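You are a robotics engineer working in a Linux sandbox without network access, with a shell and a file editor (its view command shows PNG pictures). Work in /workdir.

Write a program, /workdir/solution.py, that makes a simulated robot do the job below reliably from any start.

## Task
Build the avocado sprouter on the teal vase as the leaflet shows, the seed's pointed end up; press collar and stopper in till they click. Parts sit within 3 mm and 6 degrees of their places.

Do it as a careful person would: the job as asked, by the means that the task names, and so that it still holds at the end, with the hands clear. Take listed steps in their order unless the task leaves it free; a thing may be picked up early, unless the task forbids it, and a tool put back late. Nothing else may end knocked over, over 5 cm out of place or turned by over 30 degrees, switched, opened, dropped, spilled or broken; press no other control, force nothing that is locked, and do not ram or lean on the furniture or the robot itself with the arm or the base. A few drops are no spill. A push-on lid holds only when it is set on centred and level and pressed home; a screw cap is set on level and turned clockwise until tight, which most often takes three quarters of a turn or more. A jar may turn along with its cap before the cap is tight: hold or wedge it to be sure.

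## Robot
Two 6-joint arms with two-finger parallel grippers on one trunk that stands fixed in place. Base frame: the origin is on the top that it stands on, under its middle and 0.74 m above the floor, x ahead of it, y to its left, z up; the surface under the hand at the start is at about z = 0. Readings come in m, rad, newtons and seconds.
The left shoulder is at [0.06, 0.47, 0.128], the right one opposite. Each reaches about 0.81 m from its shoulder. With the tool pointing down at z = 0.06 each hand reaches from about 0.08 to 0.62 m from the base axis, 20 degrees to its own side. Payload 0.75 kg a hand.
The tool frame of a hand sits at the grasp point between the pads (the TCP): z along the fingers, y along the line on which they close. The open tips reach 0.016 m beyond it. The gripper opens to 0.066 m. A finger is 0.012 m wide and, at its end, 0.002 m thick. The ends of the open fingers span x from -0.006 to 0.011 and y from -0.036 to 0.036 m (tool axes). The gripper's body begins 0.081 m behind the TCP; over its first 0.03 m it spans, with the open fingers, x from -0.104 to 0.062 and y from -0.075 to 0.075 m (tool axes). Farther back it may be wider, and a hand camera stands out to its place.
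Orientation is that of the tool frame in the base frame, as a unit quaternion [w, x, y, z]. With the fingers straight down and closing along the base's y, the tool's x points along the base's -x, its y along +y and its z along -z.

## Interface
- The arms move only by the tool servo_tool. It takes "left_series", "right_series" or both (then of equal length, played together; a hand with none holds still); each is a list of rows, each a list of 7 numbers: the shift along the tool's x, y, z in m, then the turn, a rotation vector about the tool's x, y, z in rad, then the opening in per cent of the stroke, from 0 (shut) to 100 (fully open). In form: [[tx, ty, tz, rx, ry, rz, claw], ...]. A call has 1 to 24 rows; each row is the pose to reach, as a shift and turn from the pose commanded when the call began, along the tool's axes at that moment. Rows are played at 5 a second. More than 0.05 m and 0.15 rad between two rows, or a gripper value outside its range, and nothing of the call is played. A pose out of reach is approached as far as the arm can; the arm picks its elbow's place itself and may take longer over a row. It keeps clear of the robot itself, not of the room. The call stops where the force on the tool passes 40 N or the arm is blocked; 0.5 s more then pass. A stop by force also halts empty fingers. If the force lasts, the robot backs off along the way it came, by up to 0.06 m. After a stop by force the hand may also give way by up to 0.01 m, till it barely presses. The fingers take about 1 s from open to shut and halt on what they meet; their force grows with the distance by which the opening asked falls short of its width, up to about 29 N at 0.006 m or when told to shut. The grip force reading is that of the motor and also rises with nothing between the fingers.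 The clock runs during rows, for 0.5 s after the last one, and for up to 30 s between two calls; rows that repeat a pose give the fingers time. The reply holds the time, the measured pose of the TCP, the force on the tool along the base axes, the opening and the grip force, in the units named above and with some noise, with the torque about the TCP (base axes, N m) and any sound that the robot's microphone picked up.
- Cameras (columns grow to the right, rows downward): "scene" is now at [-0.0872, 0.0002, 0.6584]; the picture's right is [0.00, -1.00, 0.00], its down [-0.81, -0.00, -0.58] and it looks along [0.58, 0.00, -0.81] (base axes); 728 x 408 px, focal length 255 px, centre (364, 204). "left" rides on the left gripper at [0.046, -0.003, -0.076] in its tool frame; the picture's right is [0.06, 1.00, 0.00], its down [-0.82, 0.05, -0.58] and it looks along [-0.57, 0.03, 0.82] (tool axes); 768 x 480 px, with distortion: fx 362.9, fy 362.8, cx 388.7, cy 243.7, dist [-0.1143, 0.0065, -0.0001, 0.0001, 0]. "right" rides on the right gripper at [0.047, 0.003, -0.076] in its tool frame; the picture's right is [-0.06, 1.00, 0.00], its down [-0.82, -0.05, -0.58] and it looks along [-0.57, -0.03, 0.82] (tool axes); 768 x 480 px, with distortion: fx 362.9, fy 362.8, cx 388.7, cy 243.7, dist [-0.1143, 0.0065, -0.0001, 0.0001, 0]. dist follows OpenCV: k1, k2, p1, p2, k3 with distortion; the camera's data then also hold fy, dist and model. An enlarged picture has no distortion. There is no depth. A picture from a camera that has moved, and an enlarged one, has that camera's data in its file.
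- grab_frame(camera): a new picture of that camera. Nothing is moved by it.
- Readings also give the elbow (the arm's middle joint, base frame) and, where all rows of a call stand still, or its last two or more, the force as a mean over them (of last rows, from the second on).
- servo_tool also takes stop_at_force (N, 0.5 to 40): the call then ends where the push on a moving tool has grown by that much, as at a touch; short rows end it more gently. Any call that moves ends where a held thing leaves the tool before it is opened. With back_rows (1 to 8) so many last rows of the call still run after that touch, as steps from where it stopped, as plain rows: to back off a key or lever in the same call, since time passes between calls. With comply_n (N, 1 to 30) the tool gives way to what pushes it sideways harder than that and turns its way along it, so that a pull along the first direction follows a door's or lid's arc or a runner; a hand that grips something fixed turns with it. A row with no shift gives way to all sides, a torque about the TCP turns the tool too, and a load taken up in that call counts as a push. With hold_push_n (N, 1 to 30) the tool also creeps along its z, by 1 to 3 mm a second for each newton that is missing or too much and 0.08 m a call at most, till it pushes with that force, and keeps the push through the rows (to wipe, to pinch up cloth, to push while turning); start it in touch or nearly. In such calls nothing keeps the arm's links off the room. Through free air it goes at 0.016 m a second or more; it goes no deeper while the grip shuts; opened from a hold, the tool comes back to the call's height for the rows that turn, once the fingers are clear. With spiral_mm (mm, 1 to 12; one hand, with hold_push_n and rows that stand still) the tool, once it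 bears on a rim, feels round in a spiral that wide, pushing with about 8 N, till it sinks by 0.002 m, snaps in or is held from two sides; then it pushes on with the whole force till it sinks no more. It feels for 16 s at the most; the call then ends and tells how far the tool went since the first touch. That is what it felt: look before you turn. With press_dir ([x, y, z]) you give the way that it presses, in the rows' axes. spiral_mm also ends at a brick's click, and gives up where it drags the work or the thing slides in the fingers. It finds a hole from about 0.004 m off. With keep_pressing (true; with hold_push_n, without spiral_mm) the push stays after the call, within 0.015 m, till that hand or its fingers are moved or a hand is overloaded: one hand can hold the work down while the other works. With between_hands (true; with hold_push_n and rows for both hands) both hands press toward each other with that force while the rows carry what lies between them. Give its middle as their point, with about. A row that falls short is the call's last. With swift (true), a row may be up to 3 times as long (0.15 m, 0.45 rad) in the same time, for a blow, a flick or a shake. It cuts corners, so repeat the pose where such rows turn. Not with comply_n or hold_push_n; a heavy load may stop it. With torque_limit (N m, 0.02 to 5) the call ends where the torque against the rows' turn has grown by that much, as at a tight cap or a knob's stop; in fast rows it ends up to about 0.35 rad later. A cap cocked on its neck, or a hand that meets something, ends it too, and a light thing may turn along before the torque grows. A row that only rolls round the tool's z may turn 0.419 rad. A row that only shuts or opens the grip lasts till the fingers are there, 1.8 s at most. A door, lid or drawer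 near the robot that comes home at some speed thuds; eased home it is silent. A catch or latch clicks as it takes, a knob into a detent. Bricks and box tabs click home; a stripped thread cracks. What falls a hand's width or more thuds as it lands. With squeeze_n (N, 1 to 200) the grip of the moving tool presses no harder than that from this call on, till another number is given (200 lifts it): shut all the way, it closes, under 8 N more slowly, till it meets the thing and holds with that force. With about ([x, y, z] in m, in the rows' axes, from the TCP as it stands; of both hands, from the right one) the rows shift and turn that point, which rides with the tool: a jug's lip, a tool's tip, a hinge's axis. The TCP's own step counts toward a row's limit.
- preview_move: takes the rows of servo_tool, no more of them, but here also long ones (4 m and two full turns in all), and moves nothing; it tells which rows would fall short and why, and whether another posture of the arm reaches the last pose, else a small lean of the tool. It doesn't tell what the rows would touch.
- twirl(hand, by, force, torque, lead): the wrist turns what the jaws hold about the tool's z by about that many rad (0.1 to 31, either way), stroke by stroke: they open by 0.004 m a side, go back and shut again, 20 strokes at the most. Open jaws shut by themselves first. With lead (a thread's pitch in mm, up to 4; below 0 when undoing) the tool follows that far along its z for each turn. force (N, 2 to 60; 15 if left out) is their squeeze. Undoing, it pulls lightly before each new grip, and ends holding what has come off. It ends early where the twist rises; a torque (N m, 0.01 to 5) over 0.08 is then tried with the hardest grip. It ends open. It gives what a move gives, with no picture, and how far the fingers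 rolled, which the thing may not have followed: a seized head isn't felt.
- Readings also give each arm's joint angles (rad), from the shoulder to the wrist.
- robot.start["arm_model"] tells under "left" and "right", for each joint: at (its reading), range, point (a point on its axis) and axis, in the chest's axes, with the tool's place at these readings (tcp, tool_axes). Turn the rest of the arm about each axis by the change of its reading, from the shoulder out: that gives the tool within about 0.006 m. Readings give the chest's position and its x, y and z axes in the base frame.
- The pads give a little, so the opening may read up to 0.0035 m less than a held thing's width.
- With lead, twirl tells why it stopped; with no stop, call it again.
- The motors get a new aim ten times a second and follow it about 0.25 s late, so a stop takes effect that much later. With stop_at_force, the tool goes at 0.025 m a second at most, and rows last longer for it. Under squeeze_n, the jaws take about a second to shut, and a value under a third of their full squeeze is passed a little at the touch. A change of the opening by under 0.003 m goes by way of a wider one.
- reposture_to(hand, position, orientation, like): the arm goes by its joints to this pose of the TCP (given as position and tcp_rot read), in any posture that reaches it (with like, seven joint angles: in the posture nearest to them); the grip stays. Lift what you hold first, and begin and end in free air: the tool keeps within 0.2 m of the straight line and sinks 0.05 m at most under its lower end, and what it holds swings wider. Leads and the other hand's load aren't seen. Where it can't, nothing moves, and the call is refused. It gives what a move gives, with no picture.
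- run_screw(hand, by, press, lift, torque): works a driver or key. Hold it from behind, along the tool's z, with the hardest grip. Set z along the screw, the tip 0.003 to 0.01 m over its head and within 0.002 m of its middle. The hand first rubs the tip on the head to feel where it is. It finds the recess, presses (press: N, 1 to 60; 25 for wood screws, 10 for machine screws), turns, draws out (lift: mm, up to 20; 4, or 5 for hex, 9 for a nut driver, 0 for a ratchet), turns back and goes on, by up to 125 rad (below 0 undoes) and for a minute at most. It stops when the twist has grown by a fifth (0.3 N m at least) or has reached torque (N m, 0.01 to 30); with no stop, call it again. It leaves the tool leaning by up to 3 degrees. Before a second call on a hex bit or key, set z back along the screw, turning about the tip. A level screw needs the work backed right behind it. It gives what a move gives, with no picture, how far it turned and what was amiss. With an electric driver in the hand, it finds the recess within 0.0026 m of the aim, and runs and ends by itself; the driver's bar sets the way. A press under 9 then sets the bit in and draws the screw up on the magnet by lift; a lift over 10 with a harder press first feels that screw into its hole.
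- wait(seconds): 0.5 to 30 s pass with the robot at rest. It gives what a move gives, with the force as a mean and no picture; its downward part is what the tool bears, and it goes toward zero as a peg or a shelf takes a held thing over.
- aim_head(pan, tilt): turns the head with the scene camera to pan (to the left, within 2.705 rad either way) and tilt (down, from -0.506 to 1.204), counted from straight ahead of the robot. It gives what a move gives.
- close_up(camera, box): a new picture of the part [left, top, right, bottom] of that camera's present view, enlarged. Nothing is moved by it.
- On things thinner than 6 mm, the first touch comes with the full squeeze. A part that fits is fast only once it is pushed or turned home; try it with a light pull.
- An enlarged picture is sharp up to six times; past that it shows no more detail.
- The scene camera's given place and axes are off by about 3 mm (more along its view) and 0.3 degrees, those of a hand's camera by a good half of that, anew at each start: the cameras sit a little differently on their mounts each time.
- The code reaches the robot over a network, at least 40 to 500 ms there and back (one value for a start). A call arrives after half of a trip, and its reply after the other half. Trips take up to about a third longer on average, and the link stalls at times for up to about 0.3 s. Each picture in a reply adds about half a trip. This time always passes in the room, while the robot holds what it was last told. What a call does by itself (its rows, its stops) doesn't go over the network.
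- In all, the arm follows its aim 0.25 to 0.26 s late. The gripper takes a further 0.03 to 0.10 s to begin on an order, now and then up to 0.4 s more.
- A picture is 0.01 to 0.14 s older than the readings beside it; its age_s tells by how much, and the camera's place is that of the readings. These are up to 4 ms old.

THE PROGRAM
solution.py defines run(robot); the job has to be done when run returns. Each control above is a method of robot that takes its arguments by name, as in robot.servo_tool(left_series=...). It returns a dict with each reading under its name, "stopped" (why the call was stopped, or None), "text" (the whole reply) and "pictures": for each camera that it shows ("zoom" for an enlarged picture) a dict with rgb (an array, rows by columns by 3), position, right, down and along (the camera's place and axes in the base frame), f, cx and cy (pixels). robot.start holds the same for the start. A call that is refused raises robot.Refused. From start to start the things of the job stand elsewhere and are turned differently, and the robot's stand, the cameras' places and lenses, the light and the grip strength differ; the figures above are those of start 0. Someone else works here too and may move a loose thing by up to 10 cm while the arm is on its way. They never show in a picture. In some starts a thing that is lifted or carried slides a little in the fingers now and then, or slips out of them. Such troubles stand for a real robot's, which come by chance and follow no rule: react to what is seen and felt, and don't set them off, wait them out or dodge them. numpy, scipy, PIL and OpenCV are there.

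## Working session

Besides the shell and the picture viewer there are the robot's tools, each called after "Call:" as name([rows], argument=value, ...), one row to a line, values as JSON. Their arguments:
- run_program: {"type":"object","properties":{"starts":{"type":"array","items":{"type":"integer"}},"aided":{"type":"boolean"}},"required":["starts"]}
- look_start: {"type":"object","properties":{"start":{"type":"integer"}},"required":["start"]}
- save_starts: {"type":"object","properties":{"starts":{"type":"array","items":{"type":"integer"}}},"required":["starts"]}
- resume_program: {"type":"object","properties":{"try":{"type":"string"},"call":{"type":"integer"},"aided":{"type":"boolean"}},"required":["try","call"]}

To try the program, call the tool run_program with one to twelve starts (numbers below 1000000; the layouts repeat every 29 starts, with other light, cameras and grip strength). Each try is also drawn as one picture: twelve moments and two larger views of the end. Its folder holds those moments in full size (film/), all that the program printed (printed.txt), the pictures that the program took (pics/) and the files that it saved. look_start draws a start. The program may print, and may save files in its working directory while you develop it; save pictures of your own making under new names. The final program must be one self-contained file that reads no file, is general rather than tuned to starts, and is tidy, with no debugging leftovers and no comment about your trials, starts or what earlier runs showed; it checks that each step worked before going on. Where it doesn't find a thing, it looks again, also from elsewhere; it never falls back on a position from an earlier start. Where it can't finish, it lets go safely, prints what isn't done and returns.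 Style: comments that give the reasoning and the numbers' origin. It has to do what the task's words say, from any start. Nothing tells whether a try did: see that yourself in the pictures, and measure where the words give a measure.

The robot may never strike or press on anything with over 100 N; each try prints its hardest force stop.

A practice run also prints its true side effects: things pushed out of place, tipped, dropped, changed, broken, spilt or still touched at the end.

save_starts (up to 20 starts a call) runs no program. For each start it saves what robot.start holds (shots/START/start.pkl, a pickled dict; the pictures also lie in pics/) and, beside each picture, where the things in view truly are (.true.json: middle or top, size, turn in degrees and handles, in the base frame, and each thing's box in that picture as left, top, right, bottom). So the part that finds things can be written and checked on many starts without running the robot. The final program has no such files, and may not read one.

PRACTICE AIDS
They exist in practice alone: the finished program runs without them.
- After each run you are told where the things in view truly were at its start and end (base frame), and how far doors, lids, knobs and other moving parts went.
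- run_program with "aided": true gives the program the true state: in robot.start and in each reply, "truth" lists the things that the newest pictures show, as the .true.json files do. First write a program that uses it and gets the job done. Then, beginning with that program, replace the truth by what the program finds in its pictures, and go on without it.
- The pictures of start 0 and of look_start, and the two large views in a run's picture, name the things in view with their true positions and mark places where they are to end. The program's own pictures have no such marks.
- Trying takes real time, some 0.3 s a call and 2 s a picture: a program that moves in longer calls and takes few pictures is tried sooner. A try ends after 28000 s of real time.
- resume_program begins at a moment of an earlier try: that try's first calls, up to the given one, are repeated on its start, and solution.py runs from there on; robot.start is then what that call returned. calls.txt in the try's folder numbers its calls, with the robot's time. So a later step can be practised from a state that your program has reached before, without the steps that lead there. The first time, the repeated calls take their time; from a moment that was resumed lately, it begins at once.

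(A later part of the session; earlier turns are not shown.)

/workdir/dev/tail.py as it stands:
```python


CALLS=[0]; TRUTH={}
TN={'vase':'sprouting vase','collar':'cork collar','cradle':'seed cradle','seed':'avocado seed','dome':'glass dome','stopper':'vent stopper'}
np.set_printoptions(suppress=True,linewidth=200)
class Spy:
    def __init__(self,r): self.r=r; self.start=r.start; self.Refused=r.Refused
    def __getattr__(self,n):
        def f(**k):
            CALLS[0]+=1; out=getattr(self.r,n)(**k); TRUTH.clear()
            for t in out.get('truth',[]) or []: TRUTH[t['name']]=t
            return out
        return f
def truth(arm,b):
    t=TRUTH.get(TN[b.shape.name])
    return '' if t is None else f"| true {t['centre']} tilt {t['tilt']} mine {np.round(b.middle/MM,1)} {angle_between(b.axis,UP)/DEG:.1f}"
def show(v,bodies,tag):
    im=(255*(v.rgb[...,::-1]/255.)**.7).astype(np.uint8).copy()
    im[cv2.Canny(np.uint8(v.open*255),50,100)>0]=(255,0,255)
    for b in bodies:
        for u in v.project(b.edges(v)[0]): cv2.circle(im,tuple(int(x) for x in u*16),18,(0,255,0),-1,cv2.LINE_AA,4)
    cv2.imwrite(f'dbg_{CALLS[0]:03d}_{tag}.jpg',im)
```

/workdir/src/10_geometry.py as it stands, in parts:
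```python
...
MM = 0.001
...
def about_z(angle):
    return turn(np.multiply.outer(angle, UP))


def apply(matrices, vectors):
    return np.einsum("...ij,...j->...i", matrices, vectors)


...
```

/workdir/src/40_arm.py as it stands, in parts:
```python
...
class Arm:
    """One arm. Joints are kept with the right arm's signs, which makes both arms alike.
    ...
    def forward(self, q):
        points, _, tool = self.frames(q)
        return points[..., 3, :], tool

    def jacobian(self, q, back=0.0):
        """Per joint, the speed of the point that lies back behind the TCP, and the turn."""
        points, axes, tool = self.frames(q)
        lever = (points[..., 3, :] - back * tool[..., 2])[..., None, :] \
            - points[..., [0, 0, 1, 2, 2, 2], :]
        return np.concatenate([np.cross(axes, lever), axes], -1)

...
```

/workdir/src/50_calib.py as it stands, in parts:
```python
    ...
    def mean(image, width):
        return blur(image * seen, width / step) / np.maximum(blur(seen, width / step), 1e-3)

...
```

```bash
cd /workdir && cat > dev/n1.py <<'E'
exec(open('/workdir/dev/lib.py').read())
class Rb: pass
rb=Rb(); rb.start=pickle.load(open('shots/3/start.pkl','rb')); a=Arm(rb,'right')
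L=pickle.load(open(sorted(glob.glob('runs/*_start32/log.pkl'))[-1],'rb'))
tags=np.array([l[0] for l in L]); A=np.array([l[1] for l in L]); Q=np.array([l[2] for l in L])
W=np.array([l[3]['right_wrist_force']+l[3]['right_ft_torque'] for l in L]); T=-apply(a.jacobian(Q),W)
dQ=np.diff(Q,axis=0,prepend=Q[:1]); dA=np.diff(A,axis=0,prepend=A[:1]); dT=np.diff(T,axis=0,prepend=T[:1])
for t in ('0.2','0.6','1.5','5','20','5f','5n'):
    m=tags==t; print(t,(dQ[m]*1e3).std(0),dT[m].std(0))
m=tags=='n'
for j in range(6):
    x=(dA-dQ)[tags!='s',j]; y=dT[tags!='s',j]; print(j,'K',round(x@y/(x@x),1),'corr',round(np.corrcoef(x,y)[0,1],2),'tau when moving +/-',T[m&(dQ[:,j]>.002),j].mean().round(2),T[m&(dQ[:,j]<-.002),j].mean().round(2),T[m&(dQ[:,j]>.002),j].std().round(2))
E=(a.forward(Q[m])[0]-np.array([l[3]['t'] for l in L if l[0]=='n']))@about_z(1.2)/MM; print(E.std(0),E.mean(0))
print(np.c_[E,dA[m][:,[1,2,4]]*1e3,dQ[m][:,[1,2,4]]*1e3,T[m][:,[1,2,4]]][32:52])
E
python3 dev/n1.py
```

```text
0.2 [0.19 0.25 0.46 0.12 0.53 0.14] [0.19 0.36 0.5  0.08 0.27 0.02]
0.6 [0.12 0.21 0.35 0.28 0.38 0.27] [0.41 0.52 0.74 0.16 0.42 0.04]
1.5 [0.18 0.25 0.51 0.25 0.27 0.14] [0.56 0.71 1.33 0.21 0.76 0.03]
5 [ 0.35  0.51  5.91  0.4  10.88  0.5 ] [0.3  2.1  3.71 0.11 2.06 0.03]
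20 [ 0.45  1.37 75.64  0.58 68.54  0.5 ] [0.3  2.19 4.71 0.11 2.94 0.03]
5f [ 0.28  0.42  5.72  0.31 10.29  0.31] [0.35 2.15 3.71 0.13 2.04 0.03]
5n [ 0.45  0.63  6.4   0.53 10.84  0.53] [0.39 2.25 3.86 0.14 2.11 0.02]
0 K 61.6 corr 0.12 tau when moving +/- 0.21 0.01 0.07
1 K -117.8 corr -0.56 tau when moving +/- -0.95 0.42 0.54
2 K 216.2 corr 0.86 tau when moving +/- 2.36 -2.44 0.9
3 K 2.2 corr 0.03 tau when moving +/- 0.06 -0.02 0.1
4 K -183.6 corr -0.69 tau when moving +/- -1.55 1.81 0.52
5 K 0.7 corr 0.04 tau when moving +/- -0.01 0.0 0.02
[0.52 0.76 1.5 ] [0.02 0.03 0.04]
[[ -0.07   0.22  -1.38  -0.51  -5.59   4.45   0.57  -4.93   5.62  -1.65  -2.95  -1.79]
 [ -0.07   0.22   1.02 -15.13  17.85 -11.78   0.09   0.14  -0.03   0.68   1.67   1.07]
 [  1.05   0.43  -3.07  -4.48  17.07 -15.42  -1.71  25.31 -24.77   0.46   2.31   1.77]
 [  0.89   0.27  -2.07  -4.69   6.    -3.2    0.83   2.98  -0.67   1.09   3.17   2.23]
 [  0.23   0.32  -0.27  -6.83  12.62 -10.19  -1.49   4.08  -0.38   0.73   2.74   1.99]
 [ -0.2   -0.48   0.03  -7.03  18.22 -17.35 -15.94  35.59 -35.09  -0.16   1.87   1.74]
 [ -0.73  -0.57   3.72  23.43 -11.55   7.31   0.44  -5.27   7.1   -0.92  -2.62  -1.79]
 [ -0.04  -0.1    2.23   2.87  21.23 -13.73   3.8    6.55  -5.99   1.07   0.93   0.23]
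 [  0.02  -0.28   0.92 -18.08  14.41 -12.24   0.01  12.16  -9.65   1.03   2.27   1.42]
 [ -0.54  -0.18  -1.77  -0.18 -13.74   6.78  -0.58   0.92   1.96  -1.73  -1.87  -0.71]
 [ -0.07  -0.01  -1.76  20.09 -13.05   8.57  -0.13  -7.08   2.79  -0.67  -2.18  -1.55]
 [ -0.27   0.24  -1.17   2.89 -16.09  13.75   2.63 -14.9   14.18  -1.36  -2.85  -1.77]
 [  0.59   0.47  -2.07   2.17 -13.03   9.88   4.03 -11.29   6.5   -0.29  -1.72  -1.39]
 [  0.46  -0.01   0.53   0.43 -13.01  12.21   4.16 -23.88  20.89  -1.22  -2.81  -1.85]
 [  0.55   0.03  -1.88 -14.11  -3.07   3.09   0.1   -0.37  -0.14  -0.01   0.42   0.48]
 [ -0.3    0.02  -0.37   0.27 -12.11  10.86  -0.01 -13.68  14.07  -1.01  -1.49  -0.74]
 [ -0.16   1.03  -2.07  20.77 -10.67   7.34   2.24  -6.42   5.25  -1.26  -2.86  -1.9 ]
 [  0.18   0.96   0.62 -20.32  13.97  -8.59   0.37  -0.83  -0.98   0.22   1.16   0.91]
 [  0.41   0.94  -0.67  -3.48  13.96 -11.47  -0.93  13.91 -11.48   0.8    2.64   1.91]
 [  1.04  -1.28  -1.38  -4.31  12.    -9.88  -3.87  18.05 -18.99   0.32   1.87   1.56]]
```

```bash
cd /workdir && ls && ls src dev && wc -l src/*.py dev/tail.py && cat mk.sh
```

```text
__pycache__
dev
lay.py
mk.sh
mont.py
pics
runs
shots
solution.py
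src
start0
dev:
base0.py
dyn0.py
dyn1.py
e1.py
e2.py
e3.py
e4.py
e5.py
e6.py
e7.py
f1.py
f2.py
f3.py
fit0.py
g1.py
g2.py
g3.py
kin0.py
lib.py
loc0.py
n1.py
p1.py
p2.py
r1.py
t1.py
t2.py
t3.py
t4.py
t5.py
tail.py

src:
10_geometry.py
20_shapes.py
22_sections.py
30_fit.py
40_arm.py
50_calib.py
60_room.py
70_survey.py
80_scout.py
85_plan.py
90_job.py
  144 src/10_geometry.py
  125 src/20_shapes.py
   48 src/22_sections.py
   98 src/30_fit.py
  294 src/40_arm.py
  228 src/50_calib.py
  169 src/60_room.py
  117 src/70_survey.py
  116 src/80_scout.py
  125 src/85_plan.py
  163 src/90_job.py
   22 dev/tail.py
 1649 total
#!/bin/sh
cd /workdir; cat src/*.py dev/tail.py > solution.py; python3 -m py_compile solution.py
```

```bash
cd /workdir && cat src/0* src/10* src/20* src/22* 2>/dev/null
```

```text
from collections import namedtuple

import cv2
import numpy as np
from scipy.spatial.transform import Rotation

MM = 0.001
DEG = np.pi / 180
UP = np.array([0.0, 0.0, 1.0])


class Setback(Exception):
    """A step did not work; the job looks at the table afresh and tries again."""


# ------------------------------------------------------------------ geometry

def turn(vector):
    """Rotation matrices of rotation vectors."""
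    vector = np.asarray(vector, float)
    return Rotation.from_rotvec(vector.reshape(-1, 3)).as_matrix().reshape(vector.shape + (3,))


def turn_vector(matrix):
    return Rotation.from_matrix(matrix).as_rotvec()


def about_y(angle):
    return turn(np.multiply.outer(angle, [0.0, 1.0, 0.0]))


def about_z(angle):
    return turn(np.multiply.outer(angle, UP))


def apply(matrices, vectors):
    return np.einsum("...ij,...j->...i", matrices, vectors)


def length(vectors):
    return np.linalg.norm(vectors, axis=-1)


def unit(vectors):
    return vectors / np.maximum(length(vectors), 1e-12)[..., None]


def angle_between(a, b):
    return np.arctan2(length(np.cross(a, b)), a @ b)


def swing(a, b):
    """The smallest rotation that takes direction a to direction b."""
    axis = np.cross(a, b)
    if length(axis) < 1e-9:
        axis = np.cross(a, np.eye(3)[np.argmin(np.abs(a))])
    return turn(unit(axis) * angle_between(a, b))


def heading(angle):
    """Level unit vectors, counted from straight ahead towards the left."""
    return np.stack([np.cos(angle), np.sin(angle), 0 * angle], -1)


def on_plane(origin, rays, z=0.0):
    """Where rays meet the level plane at height z."""
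    return origin + rays * ((z - origin[..., 2]) / np.minimum(rays[..., 2], -1e-3))[..., None]


def level_grid(low, count, step, z=0.0):
    """Points of a level grid; rows run along x and columns along y."""
    x, y = np.meshgrid(low[0] + step * np.arange(count[0]),
                       low[1] + step * np.arange(count[1]), indexing="ij")
    return np.stack([x, y, np.full_like(x, z)], -1)


# ------------------------------------------------------------------ pictures

def sample(image, pixels):
    """Interpolated values at a 2-D array of (column, row) places; zero outside."""
    return cv2.remap(image, pixels.astype(np.float32), None, cv2.INTER_LINEAR)


def blur(image, sigma):
    return cv2.GaussianBlur(image, (0, 0), sigma)


def disc(radius):
    return cv2.getStructuringElement(cv2.MORPH_ELLIPSE, (2 * int(radius) + 1,) * 2)


def grown(mask, radius):
    return cv2.dilate(np.uint8(mask), disc(radius)) > 0


class View:
    """A picture with its camera; p and R are replaced by the calibrated pose."""

    def __init__(self, picture):
        self.rgb = picture["rgb"]
        self.log = np.log(self.rgb.astype(np.float32) + 12)  # the offset tames grain in the dark
        self.p = np.array(picture["position"], float)
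        axes = np.array([picture[key] for key in ("right", "down", "along")]).T
        self.R = Rotation.from_matrix(axes).as_matrix()
        self.focal = np.array([picture["f"], picture.get("fy", picture["f"])])
        self.centre = np.array([picture["cx"], picture["cy"]]) - 0.5
        self.radial = np.array(picture.get("dist", np.zeros(5)))[[0, 1, 4]]
        self.size = np.array(self.rgb.shape[1::-1])
        # 1 where the picture can be used: off its border and not behind the fingers.
        self.open = np.zeros(self.rgb.shape[:2], np.float32)
        self.open[3:-3, 3:-3] = 1

    def _stretch(self, xy):
        # The lens polynomial folds back far outside the picture, hence the cap.
        r2 = np.minimum((xy * xy).sum(-1, keepdims=True), 3.0)
        return 1 + r2 * (self.radial[0] + r2 * (self.radial[1] + r2 * self.radial[2]))

    def project(self, points, pose=None):
        p, R = pose or (self.p, self.R)
        local = (points - p) @ R
        xy = local[..., :2] / np.maximum(local[..., 2:], 1e-3)
        if self.radial.any():
            xy = xy * self._stretch(xy)
        return xy * self.focal + self.centre

    def rays(self, pixels):
        seen = (np.asarray(pixels, float) - self.centre) / self.focal
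        xy = seen
        for _ in range(12):
            xy = seen / self._stretch(xy)
        return unit(np.concatenate([xy, np.ones_like(xy[..., :1])], -1)) @ self.R.T

    def scale(self, point):
        """Pixels per metre at a point."""
        return self.focal[0] / max((point - self.p) @ self.R[:, 2], 0.02)

    def shows(self, points):
        return sample(self.open, self.project(np.reshape(points, (1, -1, 3))))[0] > 0.99

    def covered(self, points):
        """The pixels inside the outline of a cloud of points."""
        pixels = np.clip(self.project(np.reshape(points, (-1, 3))), -5000, 5000)
        mask = np.zeros(self.open.shape, np.uint8)
        return cv2.fillConvexPoly(mask, cv2.convexHull(np.int32(pixels.round())), 1) > 0


# ------------------------------------------------------------------ the parts

class Shape:
    """A turned part. Its half section is a closed run of strokes of (radius, height) in mm,
    from the foot up the outside; a stroke is smooth, and strokes meet in visible creases."""

    def __init__(self, name, strokes, faint=(), glass=False):
        self.name, self.glass = name, glass
        strokes = [np.array(stroke, float).reshape(-1, 2) * MM for stroke in strokes]
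        self.section = np.concatenate(strokes)
        self.radius, self.height = self.section.max(0)
        # Stacked drums (radius, low, high) that hold the part, for keeping clear of it.
        outside = self.section[:np.argmax(self.section[:, 1]) + 1]
        levels = np.linspace(0, self.height, 2 + int(self.height / 0.025))
        self.drums = [(np.interp(np.linspace(low, high, 9), *outside.T[::-1]).max(), low, high)
                      for low, high in zip(levels, levels[1:])]
        ends = [stroke[:1] for stroke in strokes[1:] + strokes[:1]]
        self.flanks = [self._flank(np.concatenate(pair)) for pair in zip(strokes, ends)]
        # Inner walls have an outline only in glass.
        self.flanks = [flank for flank in self.flanks if glass or flank[1][:, 0].max() > 0]
        self.creases = [stroke[0] for i, stroke in enumerate(strokes)
                        if stroke[0, 0] > 0 and i not in faint]

    def _flank(self, corners):
        """Points and outward normals along one stroke."""
        sides = np.diff(corners, axis=0)
        run = np.r_[0, np.cumsum(length(sides))]
        count = max(1, int(run[-1] / (self.radius / 14)))
        at = (np.arange(count) + 0.5) * run[-1] / count
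        normals = unit(sides[:, ::-1] * [1, -1])
        middles = (run[1:] + run[:-1]) / 2
        return (np.stack([np.interp(at, run, c) for c in corners.T], -1),
                unit(np.stack([np.interp(at, middles, c) for c in normals.T], -1)))

    def edges(self, eye):
        """Points on the creases and the outline seen from eye, and the way across each edge."""
        ring = heading(np.linspace(0, 2 * np.pi, 72, endpoint=False))
        reach, bearing = np.hypot(*eye[:2]) + 1e-9, np.arctan2(eye[1], eye[0])
        points, across = [], []
        for radius, height in self.creases:
            points.append(ring * radius + UP * height)
            across.append(unit(np.cross(np.cross(UP, ring), eye - points[-1])))
        for place, normal in self.flanks:
            # The outline is where the surface turns away from the eye. It is sought round
            # the axis where it runs lengthwise, and along the section where it runs round.
            level = (normal * place).sum(1) - normal[:, 1] * eye[2]
            cosine = level / (reach * normal[:, 0] + 1e-12)
            rows = np.flatnonzero(np.abs(cosine) < 1)
            found = [(place[rows], normal[rows], heading(bearing + side * np.arccos(cosine[rows])))
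                     for side in (-1, 1)]
            facing = np.outer(normal[:, 0], ring @ eye) - level[:, None]
            rows, columns = np.nonzero(facing[1:] * facing[:-1] < 0)
            share = facing[rows, columns] / (facing[rows, columns] - facing[rows + 1, columns])
            found.append((place[rows] + share[:, None] * (place[rows + 1] - place[rows]),
                          unit(normal[rows] + normal[rows + 1]), ring[columns]))
            for at, out, way in found:
                points.append(way * at[:, :1] + UP * at[:, 1:])
                across.append(way * out[:, :1] + UP * out[:, 1:])
        return np.concatenate(points), np.concatenate(across)

    def hides(self, points, eye):
        """Whether the wall lies between each point and the eye (ray against cone, side by side)."""
        if self.glass:
            return np.zeros(len(points), bool)
        way = unit(eye - points)
        r0, z0 = self.section.T
        dr, dz = (np.roll(self.section, -1, 0) - self.section).T
        dz = np.where(np.abs(dz) < 1e-6, 1e-6, dz)
        start, growth = r0 + (points[:, 2:] - z0) * dr / dz, way[:, 2:] * dr / dz
        a = (way[:, :2] ** 2).sum(1, keepdims=True) - growth ** 2
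        b = (way[:, :2] * points[:, :2]).sum(1, keepdims=True) - start * growth
        c = (points[:, :2] ** 2).sum(1, keepdims=True) - start ** 2
        square = b * b - a * c
        hidden = np.zeros(len(points), bool)
        for side in (-1, 1):
            far = (-b + side * np.sqrt(np.abs(square))) / (a + 1e-12)
            share = (points[:, 2:] + far * way[:, 2:] - z0) / dz
            # Grazing hits are the outline itself, not something in front of it.
            steep = square > (0.2 * (r0 + share * dr)) ** 2 * (1 + (dr / dz) ** 2)
            hidden |= (steep & (far > 0.3 * MM) & (share >= 0) & (share <= 1)).any(1)
        return hidden


class Body:
    """A part with the middle of its foot at p and its axis pointing to its top."""

    def __init__(self, shape, p, axis=UP, score=0.0):
        self.shape, self.p, self.axis = shape, np.array(p, float), unit(np.array(axis, float))
        self.score = float(score)  # the share of its edges that the pictures confirmed

    def at(self, height):
        return self.p + self.axis * height

    @property
    def middle(self):
        return self.at(self.shape.height / 2)

    def carried(self, p, R):
        """The body, given in the frame (p, R), in the frame outside."""
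        return Body(self.shape, p + R @ self.p, R @ self.axis, self.score)

    def within(self, p, R):
        """The body in the frame (p, R)."""
        return self.carried(-R.T @ p, R.T)

    def surface(self):
        ring = heading(np.arange(24) * np.pi / 12) @ swing(UP, self.axis).T
        section = self.shape.section[:, None]
        return (self.p + section[..., :1] * ring + section[..., 1:] * self.axis).reshape(-1, 3)

    def hides(self, points, eye):
        R = swing(UP, self.axis)
        return self.shape.hides((points - self.p) @ R, (eye - self.p) @ R)

    def edges(self, view, others=()):
        """The edges that this view can show."""
        R = swing(UP, self.axis)
        points, across = self.shape.edges((view.p - self.p) @ R)
        points, across = self.p + points @ R.T, across @ R.T
        keep = view.shows(points)
        for body in (self, *others):
            keep[keep] = ~body.hides(points[keep], view.p)
        return points[keep], across[keep]


# The kit's half sections, measured in calibrated pictures from several sides.
VASE = Shape("vase", [(0, 0), [(38, 0), (44, 10), (47.2, 22), (47.5, 38), (45.5, 56), (40.9, 76),
                               (33.5, 94), (30.1, 103.5)],
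                      (29.5, 112), (24.9, 110.3), (24.9, 100), (0, 100)], faint=(1, 4))
COLLAR = Shape("collar", [(20.6, 0), (22.4, 0), (24.3, 2), (24.3, 8.3), (28.9, 8.3), (28.8, 22),
                          (21.6, 22), (20.6, 21.2)], faint=(3, 6))
CRADLE = Shape("cradle", [(4, 0), (17.6, 0), (19.8, 2), (19.8, 8.8), (23.6, 8.8), (23.6, 17.9),
                          (22.8, 19), (19.6, 19), (13, 6), (4, 6)], faint=(2, 3))
SEED = Shape("seed", [(0, 0), [(7.5, 0), (11.8, 2.5), (14.9, 7), (16.5, 13), (17, 19), (16.1, 26),
                               (13.8, 33), (9.8, 39), (5, 43), (2, 44.1)], (0, 44.4)], faint=(1,))
DOME = Shape("dome", [(24.4, 0), [(27.5, 0), (27.5, 51), (26.9, 55), (24.1, 63), (17.8, 70)],
                      (11.1, 75), (11.1, 83), (8.1, 83),
                      [(8.1, 73.3), (15.6, 68), (21.4, 62), (23.7, 54), (24.3, 50)]],
             faint=(2,), glass=True)
STOPPER = Shape("stopper", [(0, 0), (5.8, 0), (7.4, 2), (7.4, 9.1), (13, 9.1), (13, 21.1), (11, 23),
                            (0, 23)], faint=(2, 3))
PARTS = (COLLAR, CRADLE, SEED, DOME, STOPPER)  # in the leaflet's order
CLICKING = (COLLAR, STOPPER)
# What centres each part, and how high its foot then stands over that thing's foot.
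SEATS = {COLLAR: (VASE, 103.5 * MM), CRADLE: (COLLAR, 13.2 * MM), SEED: (CRADLE, 6 * MM),
         DOME: (CRADLE, 8.8 * MM), STOPPER: (DOME, 73.9 * MM)}
# How far down each part the fingertips reach: 2 mm short of the rim that it sinks into,
# and on the dome to the straight wall just above its centre of mass.
TIP_HEIGHTS = {COLLAR: 11 * MM, CRADLE: 10.8 * MM, SEED: 15.2 * MM, DOME: 39 * MM,
               STOPPER: 11.3 * MM}


class Pile:
    """The vase with some parts in their seats, as one shape."""
    name, radius, height = VASE.name, VASE.radius, VASE.height

    def __init__(self, parts):
        self.members = {VASE: Body(VASE, np.zeros(3))}
        for shape in parts:
            support, height = SEATS[shape]
            self.members[shape] = Body(shape, self.members[support].at(height))
        self.section = np.concatenate([shape.section + body.p[1:]
                                       for shape, body in self.members.items()])

    def edges(self, eye):
        found = [(body.p, *shape.edges(eye - body.p)) for shape, body in self.members.items()]
        return (np.concatenate([p + points for p, points, _ in found]),
                np.concatenate([across for _, _, across in found]))

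    def hides(self, points, eye):
        return np.any([body.hides(points, eye) for body in self.members.values()], 0)
```

```bash
cd /workdir && cat src/30* src/40*
```

```text
# ------------------------------------------------------------------ fitting parts to pictures

def edge_pixels(view, points, across):
    """Where edge points show, and the way that their edges run in the picture."""
    pixels = view.project(points)
    ahead = view.project(points + 1e-4 * np.cross(across, unit(view.p - points)))
    return pixels, unit(ahead - pixels)


def slide(bodies, view, reach, others=()):
    """Each body moved level, by up to reach, to where most of its edges meet one that runs
    the same way. This is good to a millimetre or two, which is near enough for fit."""
    shrink = min(1.0, 1.3 / (view.scale(bodies[0].middle) * MM))
    small, usable = (cv2.resize(image, None, fx=shrink, fy=shrink, interpolation=cv2.INTER_AREA)
                     for image in (view.log, view.open))
    down, right = np.gradient(blur(small, 0.6), axis=(0, 1))
    # Squared as complex numbers, slopes are the same whichever side of the edge is brighter.
    ways = ((down - 1j * right) ** 2).sum(2) * (cv2.erode(usable, disc(2)) > 0.99)
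    ways /= np.abs(ways) + 0.05 ** 2
    field = blur(np.dstack([ways.real, ways.imag]).astype(np.float32), 1.3)
    count = 2 * int(reach / (1.3 * MM)) + 1
    shifts = level_grid([-reach, -reach], (count, count), 2 * reach / (count - 1)).reshape(-1, 3)
    moved = []
    for body in bodies:
        points, across = (part[::2] for part in body.edges(view, others))
        if len(points) > 8:
            along = (edge_pixels(view, points, across)[1] @ [1, 1j]) ** 2
            found = sample(field, (view.project(points + shifts[:, None]) + 0.5) * shrink - 0.5)
            match = (found[..., 0] @ along.real + found[..., 1] @ along.imag) / len(points)
            body = Body(body.shape, body.p + shifts[np.argmax(match)], body.axis, match.max())
        moved.append(body)
    return moved


def edge_offsets(view, points, across, reach):
    """How far (m) across each edge point the picture's nearest good edge lies, and its weight."""
    pixels, along = edge_pixels(view, points, across)
    normal = along[:, ::-1] * [1, -1]
    gain = ((view.project(points + 1e-4 * across) - pixels) * normal).sum(1) / 1e-4
    spread = np.maximum(reach * np.abs(gain), 0.8)
    half = int(np.clip(2.2 * np.median(spread), 14, 45)) + 5
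    steps = np.arange(-half, half + 1)
    line = pixels[:, None] + steps[:, None] * normal[:, None]
    run = int(np.clip(np.median(np.abs(gain)) * MM, 2, 4))  # about a millimetre either way
    colour = np.mean([sample(view.log, line + k * along[:, None]) for k in range(-run, run + 1)], 0)
    # The wider slope is taken off, so that soft shadows and wood grain count for little.
    kernel = np.array([[0.15, 0.2, -0.35, -0.55, 0, 0.55, 0.35, -0.2, -0.15]], np.float32)
    strength = length(cv2.filter2D(colour, -1, kernel))
    usable = cv2.erode(sample(view.open, line), np.ones((1, 9), np.uint8)) > 0.99
    before, here, after = strength[:, 3:-5], strength[:, 4:-4], strength[:, 5:-3]
    # The kernel rings beside a strong edge; only the strongest answer within 4 px is a peak.
    highest = cv2.dilate(strength, np.ones((1, 9), np.uint8))[:, 4:-4]
    peak = (here >= before) & (here > after) & (here > 0.55 * highest) & usable[:, 4:-4]
    noise = np.percentile(here, 30) + 0.002
    clear = here ** 4 / (here ** 4 + (3.5 * noise) ** 4)
    worth = peak * clear * np.exp(-0.5 * (steps[4:-4] / spread[:, None]) ** 2)
    best = np.arange(len(points)), np.argmax(worth * here ** 0.3, 1)
    bend = np.minimum(before[best] + after[best] - 2 * here[best], -1e-6)
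    offset = steps[4:-4][best[1]] + np.clip((before[best] - after[best]) / (2 * bend), -1, 1)
    return offset / gain, peak[best] * clear[best]


def fit(guess, views, shift, lean, reach=2.5 * MM, others=()):
    """Pull a body onto its edges in the views. shift (m) and lean (rad) tell how far the
    guess may be off along and about the base axes; as matrices, along their columns."""
    slack = np.zeros((6, 6))
    for block, given in ((slice(0, 3), shift), (slice(3, 6), lean)):
        slack[block, block] = given if np.ndim(given) == 2 else np.eye(3) * given
    body, state = Body(guess.shape, guess.p, guess.axis), np.zeros(6)
    for window in np.geomspace(reach, 0.3 * MM, 6):
        rows, misses, weights, widths = [], [], [], []
        for view in views:
            points, across = body.edges(view, others)
            if len(points) < 8:
                continue
            miss, weight = edge_offsets(view, points, across, window)
            rows.append(np.c_[across, np.cross(points - body.middle, across)] @ slack)
            misses.append(miss)
            weights.append(weight)
            widths.append(np.full(len(miss), max(window / 2, 0.7 / view.scale(body.middle))))
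        if not rows:
            return body
        rows, misses, weights, widths = map(np.concatenate, (rows, misses, weights, widths))
        step = np.zeros(6)
        for _ in range(5):
            trust = weights / (1 + ((misses - rows @ step) / widths) ** 2)
            # Neighbouring points err together, so about nine of them count as one.
            weighted = rows.T * trust / (3 * widths) ** 2
            step = np.linalg.solve(weighted @ rows + np.eye(6), weighted @ misses - state)
        state += step
        change = slack @ state
        axis = turn(change[3:]) @ guess.axis
        score = np.mean(weights * (np.abs(misses - rows @ step) < 1.6 * widths))
        body = Body(guess.shape, guess.middle + change[:3] - axis * guess.shape.height / 2,
                    axis, score)
    return body


# ------------------------------------------------------------------ the arms

STROKE = 66 * MM
# Half the band (rad) in which each joint's friction holds it against its command, a little
# under what reversing the joint shows, so that making up for it never overshoots.
STICTION = np.array([1.5, 9.5, 5.0, 1.5, 2.0, 1.5]) * 1e-3
# Joint ranges used: inside the stops, and off the stretched elbow and the straight wrist,
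# where the robot's own solver would fall short.
JOINT_LOW = np.array([-2.6, -1.2, 0.55, -1.75, 0.25, -2.85])
JOINT_HIGH = np.array([2.6, 1.12, 2.9, 1.75, 2.08, 2.85])
# Per arm: six joint offsets, the sag of joints 2 to 5 per metre of lever, and the shift and
# turn of the camera on its mount. These are their expected sizes, from the robot's data sheet.
ARM_DOUBT = np.r_[[4 * DEG] * 6, [0.08] * 4, [0.5 * MM] * 3, [0.2 * DEG] * 3]
# Corners of the +y finger's tip and root in the tool frame, with y counted from its pad;
# triangulated from the hand camera at four openings.
FINGER = np.array([[-0.8, 0, 15], [8.4, 0, 15.6], [-0.8, 1.7, 15], [8.4, 1.7, 15.6],
                   [-22.4, 4.8, -51.6], [22, 4.8, -51.6], [-22, 20, -51.6], [22.5, 29.8, -51.6]]) * MM


class Fingers:
    """The outline of both fingers in the tool frame, in a form that fit takes for a shape."""
    height = 0.0

    def __init__(self, width):
        self.corners = np.array([(FINGER + [0, width / 2, 0]) * [1, side, 1] for side in (-1, 1)])

    def edges(self, eye):
        starts = self.corners[:, [0, 0, 3]]
        runs = (self.corners[:, [1, 4, 7]] - starts) * [[0.85], [0.4], [0.4]]
        points = starts + np.multiply.outer(np.linspace(0.15, 1, 20), runs)
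        return points.reshape(-1, 3), unit(np.cross(runs, eye - points)).reshape(-1, 3)

    @staticmethod
    def hides(points, eye):
        return np.zeros(len(points), bool)


def hand_axes(yaw, pitch):
    """The tool pointing down, then leant by pitch to point along yaw, with the camera below."""
    return about_z(yaw) @ about_y(np.pi - np.asarray(pitch))


class Arm:
    """One arm. Joints are kept with the right arm's signs, which makes both arms alike.
    Poses and 'true' joints are those of the real hand; 'read' joints are the motors'."""

    def __init__(self, robot, side):
        self.robot, self.side = robot, side
        model = robot.start["arm_model"][side]
        points = np.array(model["point"] + [model["tcp"]]) + robot.start["chest position"]
        sign = np.sign(model["axis"][0][2])
        self.signs = np.array([sign, 1, 1, sign, 1, sign])
        self.shoulder = points[1]
        self.links = length(np.diff(points[[1, 3, 5, 7]], axis=0))
        upper = about_z(-sign * model["at"][0]) @ (points[3] - points[1])
        self.crook = np.arctan2(upper[0], upper[2]) - model["at"][1]
        self.errors = np.zeros(len(ARM_DOUBT))
        self.opening = STROKE
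        self.load = None  # the held part, in the tool frame
        self.sounds = ""
        self.note(robot.start)
        self.aim = self.read.copy()  # the joints last commanded
        self.wound = np.zeros(6)  # how far each command leads its joint
        self.lens = View(robot.start["pictures"][side])
        self.mount = None  # the camera's place and axes in the tool frame, as read
        self.remount = np.zeros(3)  # and how far it truly sits from there

    def frames(self, q):
        """Shoulder, elbow, wrist and TCP, the six joint axes and the tool's axes."""
        waist = about_z(q[..., 0])
        forearm = waist @ about_y(q[..., 1] + q[..., 2]) @ about_z(q[..., 3])
        tool = forearm @ about_y(q[..., 4]) @ about_z(q[..., 5])
        elbow = self.shoulder + (waist @ about_y(q[..., 1] + self.crook))[..., 2] * self.links[0]
        wrist = elbow + forearm[..., 2] * self.links[1]
        points = [self.shoulder + 0 * elbow, elbow, wrist, wrist + tool[..., 2] * self.links[2]]
        axes = [waist[..., 2], waist[..., 1], waist[..., 1],
                forearm[..., 2], forearm[..., 1], tool[..., 2]]
        return np.stack(points, -2), np.stack(axes, -2), tool

    def forward(self, q):
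        points, _, tool = self.frames(q)
        return points[..., 3, :], tool

    def jacobian(self, q, back=0.0):
        """Per joint, the speed of the point that lies back behind the TCP, and the turn."""
        points, axes, tool = self.frames(q)
        lever = (points[..., 3, :] - back * tool[..., 2])[..., None, :] \
            - points[..., [0, 0, 1, 2, 2, 2], :]
        return np.concatenate([np.cross(axes, lever), axes], -1)

    def inverse(self, p, R):
        """Joints for a pose, elbow up; a pose out of reach gives the stretched elbow."""
        upper, fore, hand = self.links
        wrist = p - R[..., 2] * hand - self.shoulder
        waist = np.arctan2(wrist[..., 1], wrist[..., 0])
        cosine = np.clip((length(wrist) ** 2 - upper ** 2 - fore ** 2) / (2 * upper * fore), -1, 1)
        bend = np.arccos(cosine)
        lean = np.arctan2(length(wrist[..., :2]), wrist[..., 2]) \
            - np.arctan2(fore * np.sin(bend), upper + fore * cosine)
        M = np.swapaxes(about_z(waist) @ about_y(lean + bend), -1, -2) @ R
        return np.stack([waist, lean - self.crook, bend + self.crook,
                         np.arctan2(M[..., 1, 2], M[..., 0, 2]),
                         np.arccos(np.clip(M[..., 2, 2], -1, 1)),
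                         np.arctan2(M[..., 2, 1], -M[..., 2, 0])], -1)

    def true_joints(self, read, errors=None):
        errors = self.errors if errors is None else errors
        # The hand's weight acts about 0.1 m behind the TCP.
        lever = -self.jacobian(read, 0.1)[..., 1:5, 2]
        q = read + errors[..., :6]
        q[..., 1:5] += errors[..., 6:10] * lever
        return q

    def read_joints(self, true):
        read = true
        for _ in range(3):
            read = read + true - self.true_joints(read)
        return read

    def leeway(self, true):
        """How far (rad) the nearest joint is from the end of its range."""
        read = true - self.errors[:6]
        return np.minimum(read - JOINT_LOW, JOINT_HIGH - read).min(-1)

    def camera(self, read, errors=None):
        errors = self.errors if errors is None else errors
        p, R = self.forward(self.true_joints(read, errors))
        return (p + apply(R, self.mount[0] + self.remount + errors[..., 10:13]),
                R @ turn(errors[..., 13:]) @ self.mount[1])

    @property
    def joints(self):
        return self.true_joints(self.read)

    @property
    def pose(self):
        return self.forward(self.joints)

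    @property
    def claw(self):
        return float(np.clip(100 * self.opening / STROKE, 0, 100))

    def sharpen(self, q, p, R, doubt):
        """Joint readings come rounded to 0.1 degree; the pose, read to 0.1 mm, refines them."""
        now_p, now_R = self.forward(q)
        weight = 1 / np.repeat([0.05 * MM, doubt], 3)
        rows = np.r_[self.jacobian(q).T * weight[:, None], np.eye(6) / 1e-3]
        miss = np.r_[np.r_[p - now_p, turn_vector(R @ now_R.T)] * weight, np.zeros(6)]
        return q + np.linalg.lstsq(rows, miss, rcond=None)[0]

    def note(self, reply):
        w, *xyz = reply[self.side + "_tcp_rot"]
        q = np.array(reply[self.side + "_joint angles"])[[0, 1, 3, 4, 5, 6]] * self.signs
        self.read = self.sharpen(q, np.array(reply[self.side + "_position"]),
                                 Rotation.from_quat([*xyz, w]).as_matrix(), 1e-3)
        self.width = reply[self.side + "_grip_width"]
        self.force = np.array(reply[self.side + "_wrist_force"])
        self.reply = reply
        for key in reply:  # DEBUG
            if key not in self.robot.start and key != "truth" and "allow" not in key and "mean" not in key:  # DEBUG
                print("KEY", key, reply[key])  # DEBUG

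    def rows(self, aims):
        """Rows that lead from the present command through the given read joints."""
        p0, R0 = self.forward(self.aim)
        return [[*map(float, R0.T @ (p - p0)), *map(float, turn_vector(R0.T @ R)), self.claw]
                for p, R in zip(*self.forward(np.array(aims)))]

    def play(self, aims, **options):
        """Command the given read joints, one a row; tells whether all of them were played."""
        for first in range(0, len(aims), 24):
            batch = aims[first:first + 24]
            reply = self.robot.servo_tool(**{self.side + "_series": self.rows(batch)}, **options)
            before = self.read
            self.note(reply)
            self.wound = np.clip(self.wound + (batch[-1] - self.aim) - (self.read - before),
                                 -STICTION, STICTION)
            last = batch[-1] - (batch[-4] if len(batch) > 3 else self.aim)
            driven = (np.abs(self.read - before) > 0.004) & (np.abs(last) > 0.004)
            self.wound[driven] = (np.sign(last) * STICTION)[driven]
            self.aim = np.array(batch[-1])
            if reply["stopped"] or "short" in reply["text"]:
                print("STOP", reply["stopped"], [l for l in reply["text"].split("\n") if "short" in l])  # DEBUG
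                self.aim, self.wound = self.read.copy(), np.zeros(6)
                return False
        return True

    def follow(self, path, speed=0.15):
        """Run through true joints at about speed (m/s), easing in and out."""
        path = between(np.r_[[self.read], self.read_joints(np.array(path))], 0.02)
        p, R = self.forward(path)
        # A row lasts 0.2 s; the 0.11 rad keep it under the 0.15 that a row may turn.
        cost = np.max([length(np.diff(p, axis=0)) / (0.2 * speed),
                       length(turn_vector(np.swapaxes(R[:-1], 1, 2) @ R[1:])) / 0.11,
                       np.abs(np.diff(path, axis=0)).max(1) / 0.13], 0)
        run = np.r_[0, np.cumsum(cost)]
        pace = np.r_[0.4, np.ones(int(np.ceil(run[-1]))), 0.55, 0.25, 0.08, 0]
        at = np.cumsum(pace) * run[-1] / pace.sum()
        stations = np.stack([np.interp(at, run, joint) for joint in path.T], -1)
        aims, lead = [], self.wound
        for station, step in zip(stations, np.diff(stations, axis=0, prepend=[self.read])):
            lead = np.clip(lead + step / 0.002 * STICTION, -STICTION, STICTION)
            aims.append(station + lead)
        if not self.play(aims):
            raise Setback(f"the {self.side} arm was stopped: {self.reply['stopped']}")
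        # In free air the command leads by the friction alone; this keeps errors from adding up.
        self.aim = self.read + self.wound

    def glide(self, p, R, speed=0.04):
        """A straight move of the TCP."""
        now_p, now_R = self.pose
        shares = np.linspace(0, 1, 3 + int(length(p - now_p) / 0.01))[1:]
        self.follow(self.inverse(now_p + np.outer(shares, p - now_p),
                                 turn(np.outer(shares, turn_vector(R @ now_R.T))) @ now_R), speed)

    def bend(self):
        """Draw a stretched arm in, level and slowly, since its joints move fast there."""
        for _ in range(4):
            if self.read[2] < 0.85:
                p, R = self.forward(self.aim)
                step = R.T @ (2 * MM * UP - 5 * MM * heading(self.read[0]))
                rows = [[*map(float, step * k), 0, 0, 0, self.claw] for k in (1, 2, 3, 4, 5, 6, 6)]
                self.note(self.robot.servo_tool(**{self.side + "_series": rows}))
                self.aim = self.read.copy()

    def nudge(self, p, R, gain=1.0):
        """One short move towards a pose, with each joint's friction made up for."""
        miss = self.read_joints(self.inverse(p, R)) - self.read
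        # Joints that are within a milliradian are left as they are wound.
        need = np.clip((np.abs(miss) - 0.0007) / 0.001, 0, 1)
        step = gain * miss + need * (np.sign(miss) * STICTION - self.wound)
        count = 1 + int(np.abs(step).max() / 0.02)
        shares = np.minimum(np.arange(1, count + 2) / count, 1)
        return self.play(self.aim + np.outer(shares, step))

    def settle(self, p, R, within=0.7 * MM, tries=10):
        """Nudge until the TCP is there: every move lands some tenths of a mm off by chance."""
        for _ in range(tries):
            now_p, now_R = self.pose
            miss = length((p - now_p) * [1, 1, 0.7])
            if miss < within and length(turn_vector(R @ now_R.T)) < 0.7 * DEG:
                return True
            if not self.nudge(p, R, 0.9 if miss > 2.5 * MM else 0.6):
                raise Setback(f"the {self.side} arm was stopped: {self.reply['stopped']}")
        return False

    def grip(self, opening, **options):
        self.opening = opening
        self.play([self.aim] * 3, **options)

    def picture(self, box):
        if box is None:
            return View(self.robot.grab_frame(camera=self.side)["pictures"][self.side])
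        return View(self.robot.close_up(camera=self.side, box=box)["pictures"]["zoom"])

    def sight_fingers(self):
        """The camera sits some 2 mm off on its mount; where the fingers show tells how."""
        view, (p, R) = self.picture([150, 60, 620, 354]), self.forward(self.read)
        self.mount = view.p, view.R = R.T @ (view.p - p), R.T @ view.R
        fingers, = slide([Body(Fingers(self.width), np.zeros(3))], view, 8 * MM)
        fingers = fit(fingers, [view], 3 * MM, 0, reach=1.5 * MM)
        print("fingers", self.side, np.round(fingers.p / MM, 1), fingers.score)  # DEBUG
        if fingers.score > 0.8:
            self.remount = -fingers.p
        return fingers.score > 0.8

    def look(self, box=None):
        """A picture of this hand's camera, or of a part of its view."""
        view = self.picture(box)
        R = view.R @ self.mount[1].T
        view.read = self.read = self.sharpen(self.read, view.p - R @ self.mount[0], R, 3e-4)
        view.p, view.R = self.mount[0] + self.remount, self.mount[1]
        shares = np.linspace(0, 1, 9)[:, None, None, None]
        for corners in Fingers(self.width).corners:
            view.open[grown(view.covered(corners * shares + corners[:, None] * (1 - shares)), 2)] = 0
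        view.p, view.R = self.camera(self.read)
        return view

    def look_at(self, *bodies):
        """An enlarged picture of these bodies."""
        points = np.concatenate([body.surface() for body in bodies])
        pixels, size = self.lens.project(points, self.camera(self.read)), self.lens.size
        low = np.clip(pixels.min(0) - 35, 0, size - 100)
        high = np.clip(pixels.max(0) + 35, low + 100, size)
        return self.look([int(v) for v in (*low, *high)])


def between(path, step):
    """The path with points put in, so that no joint moves more than step between two."""
    pieces = [np.linspace(a, b, 2 + int(np.abs(b - a).max() / step))[1:]
              for a, b in zip(path[:-1], path[1:])]
    return np.concatenate([[path[0]], *pieces])
```

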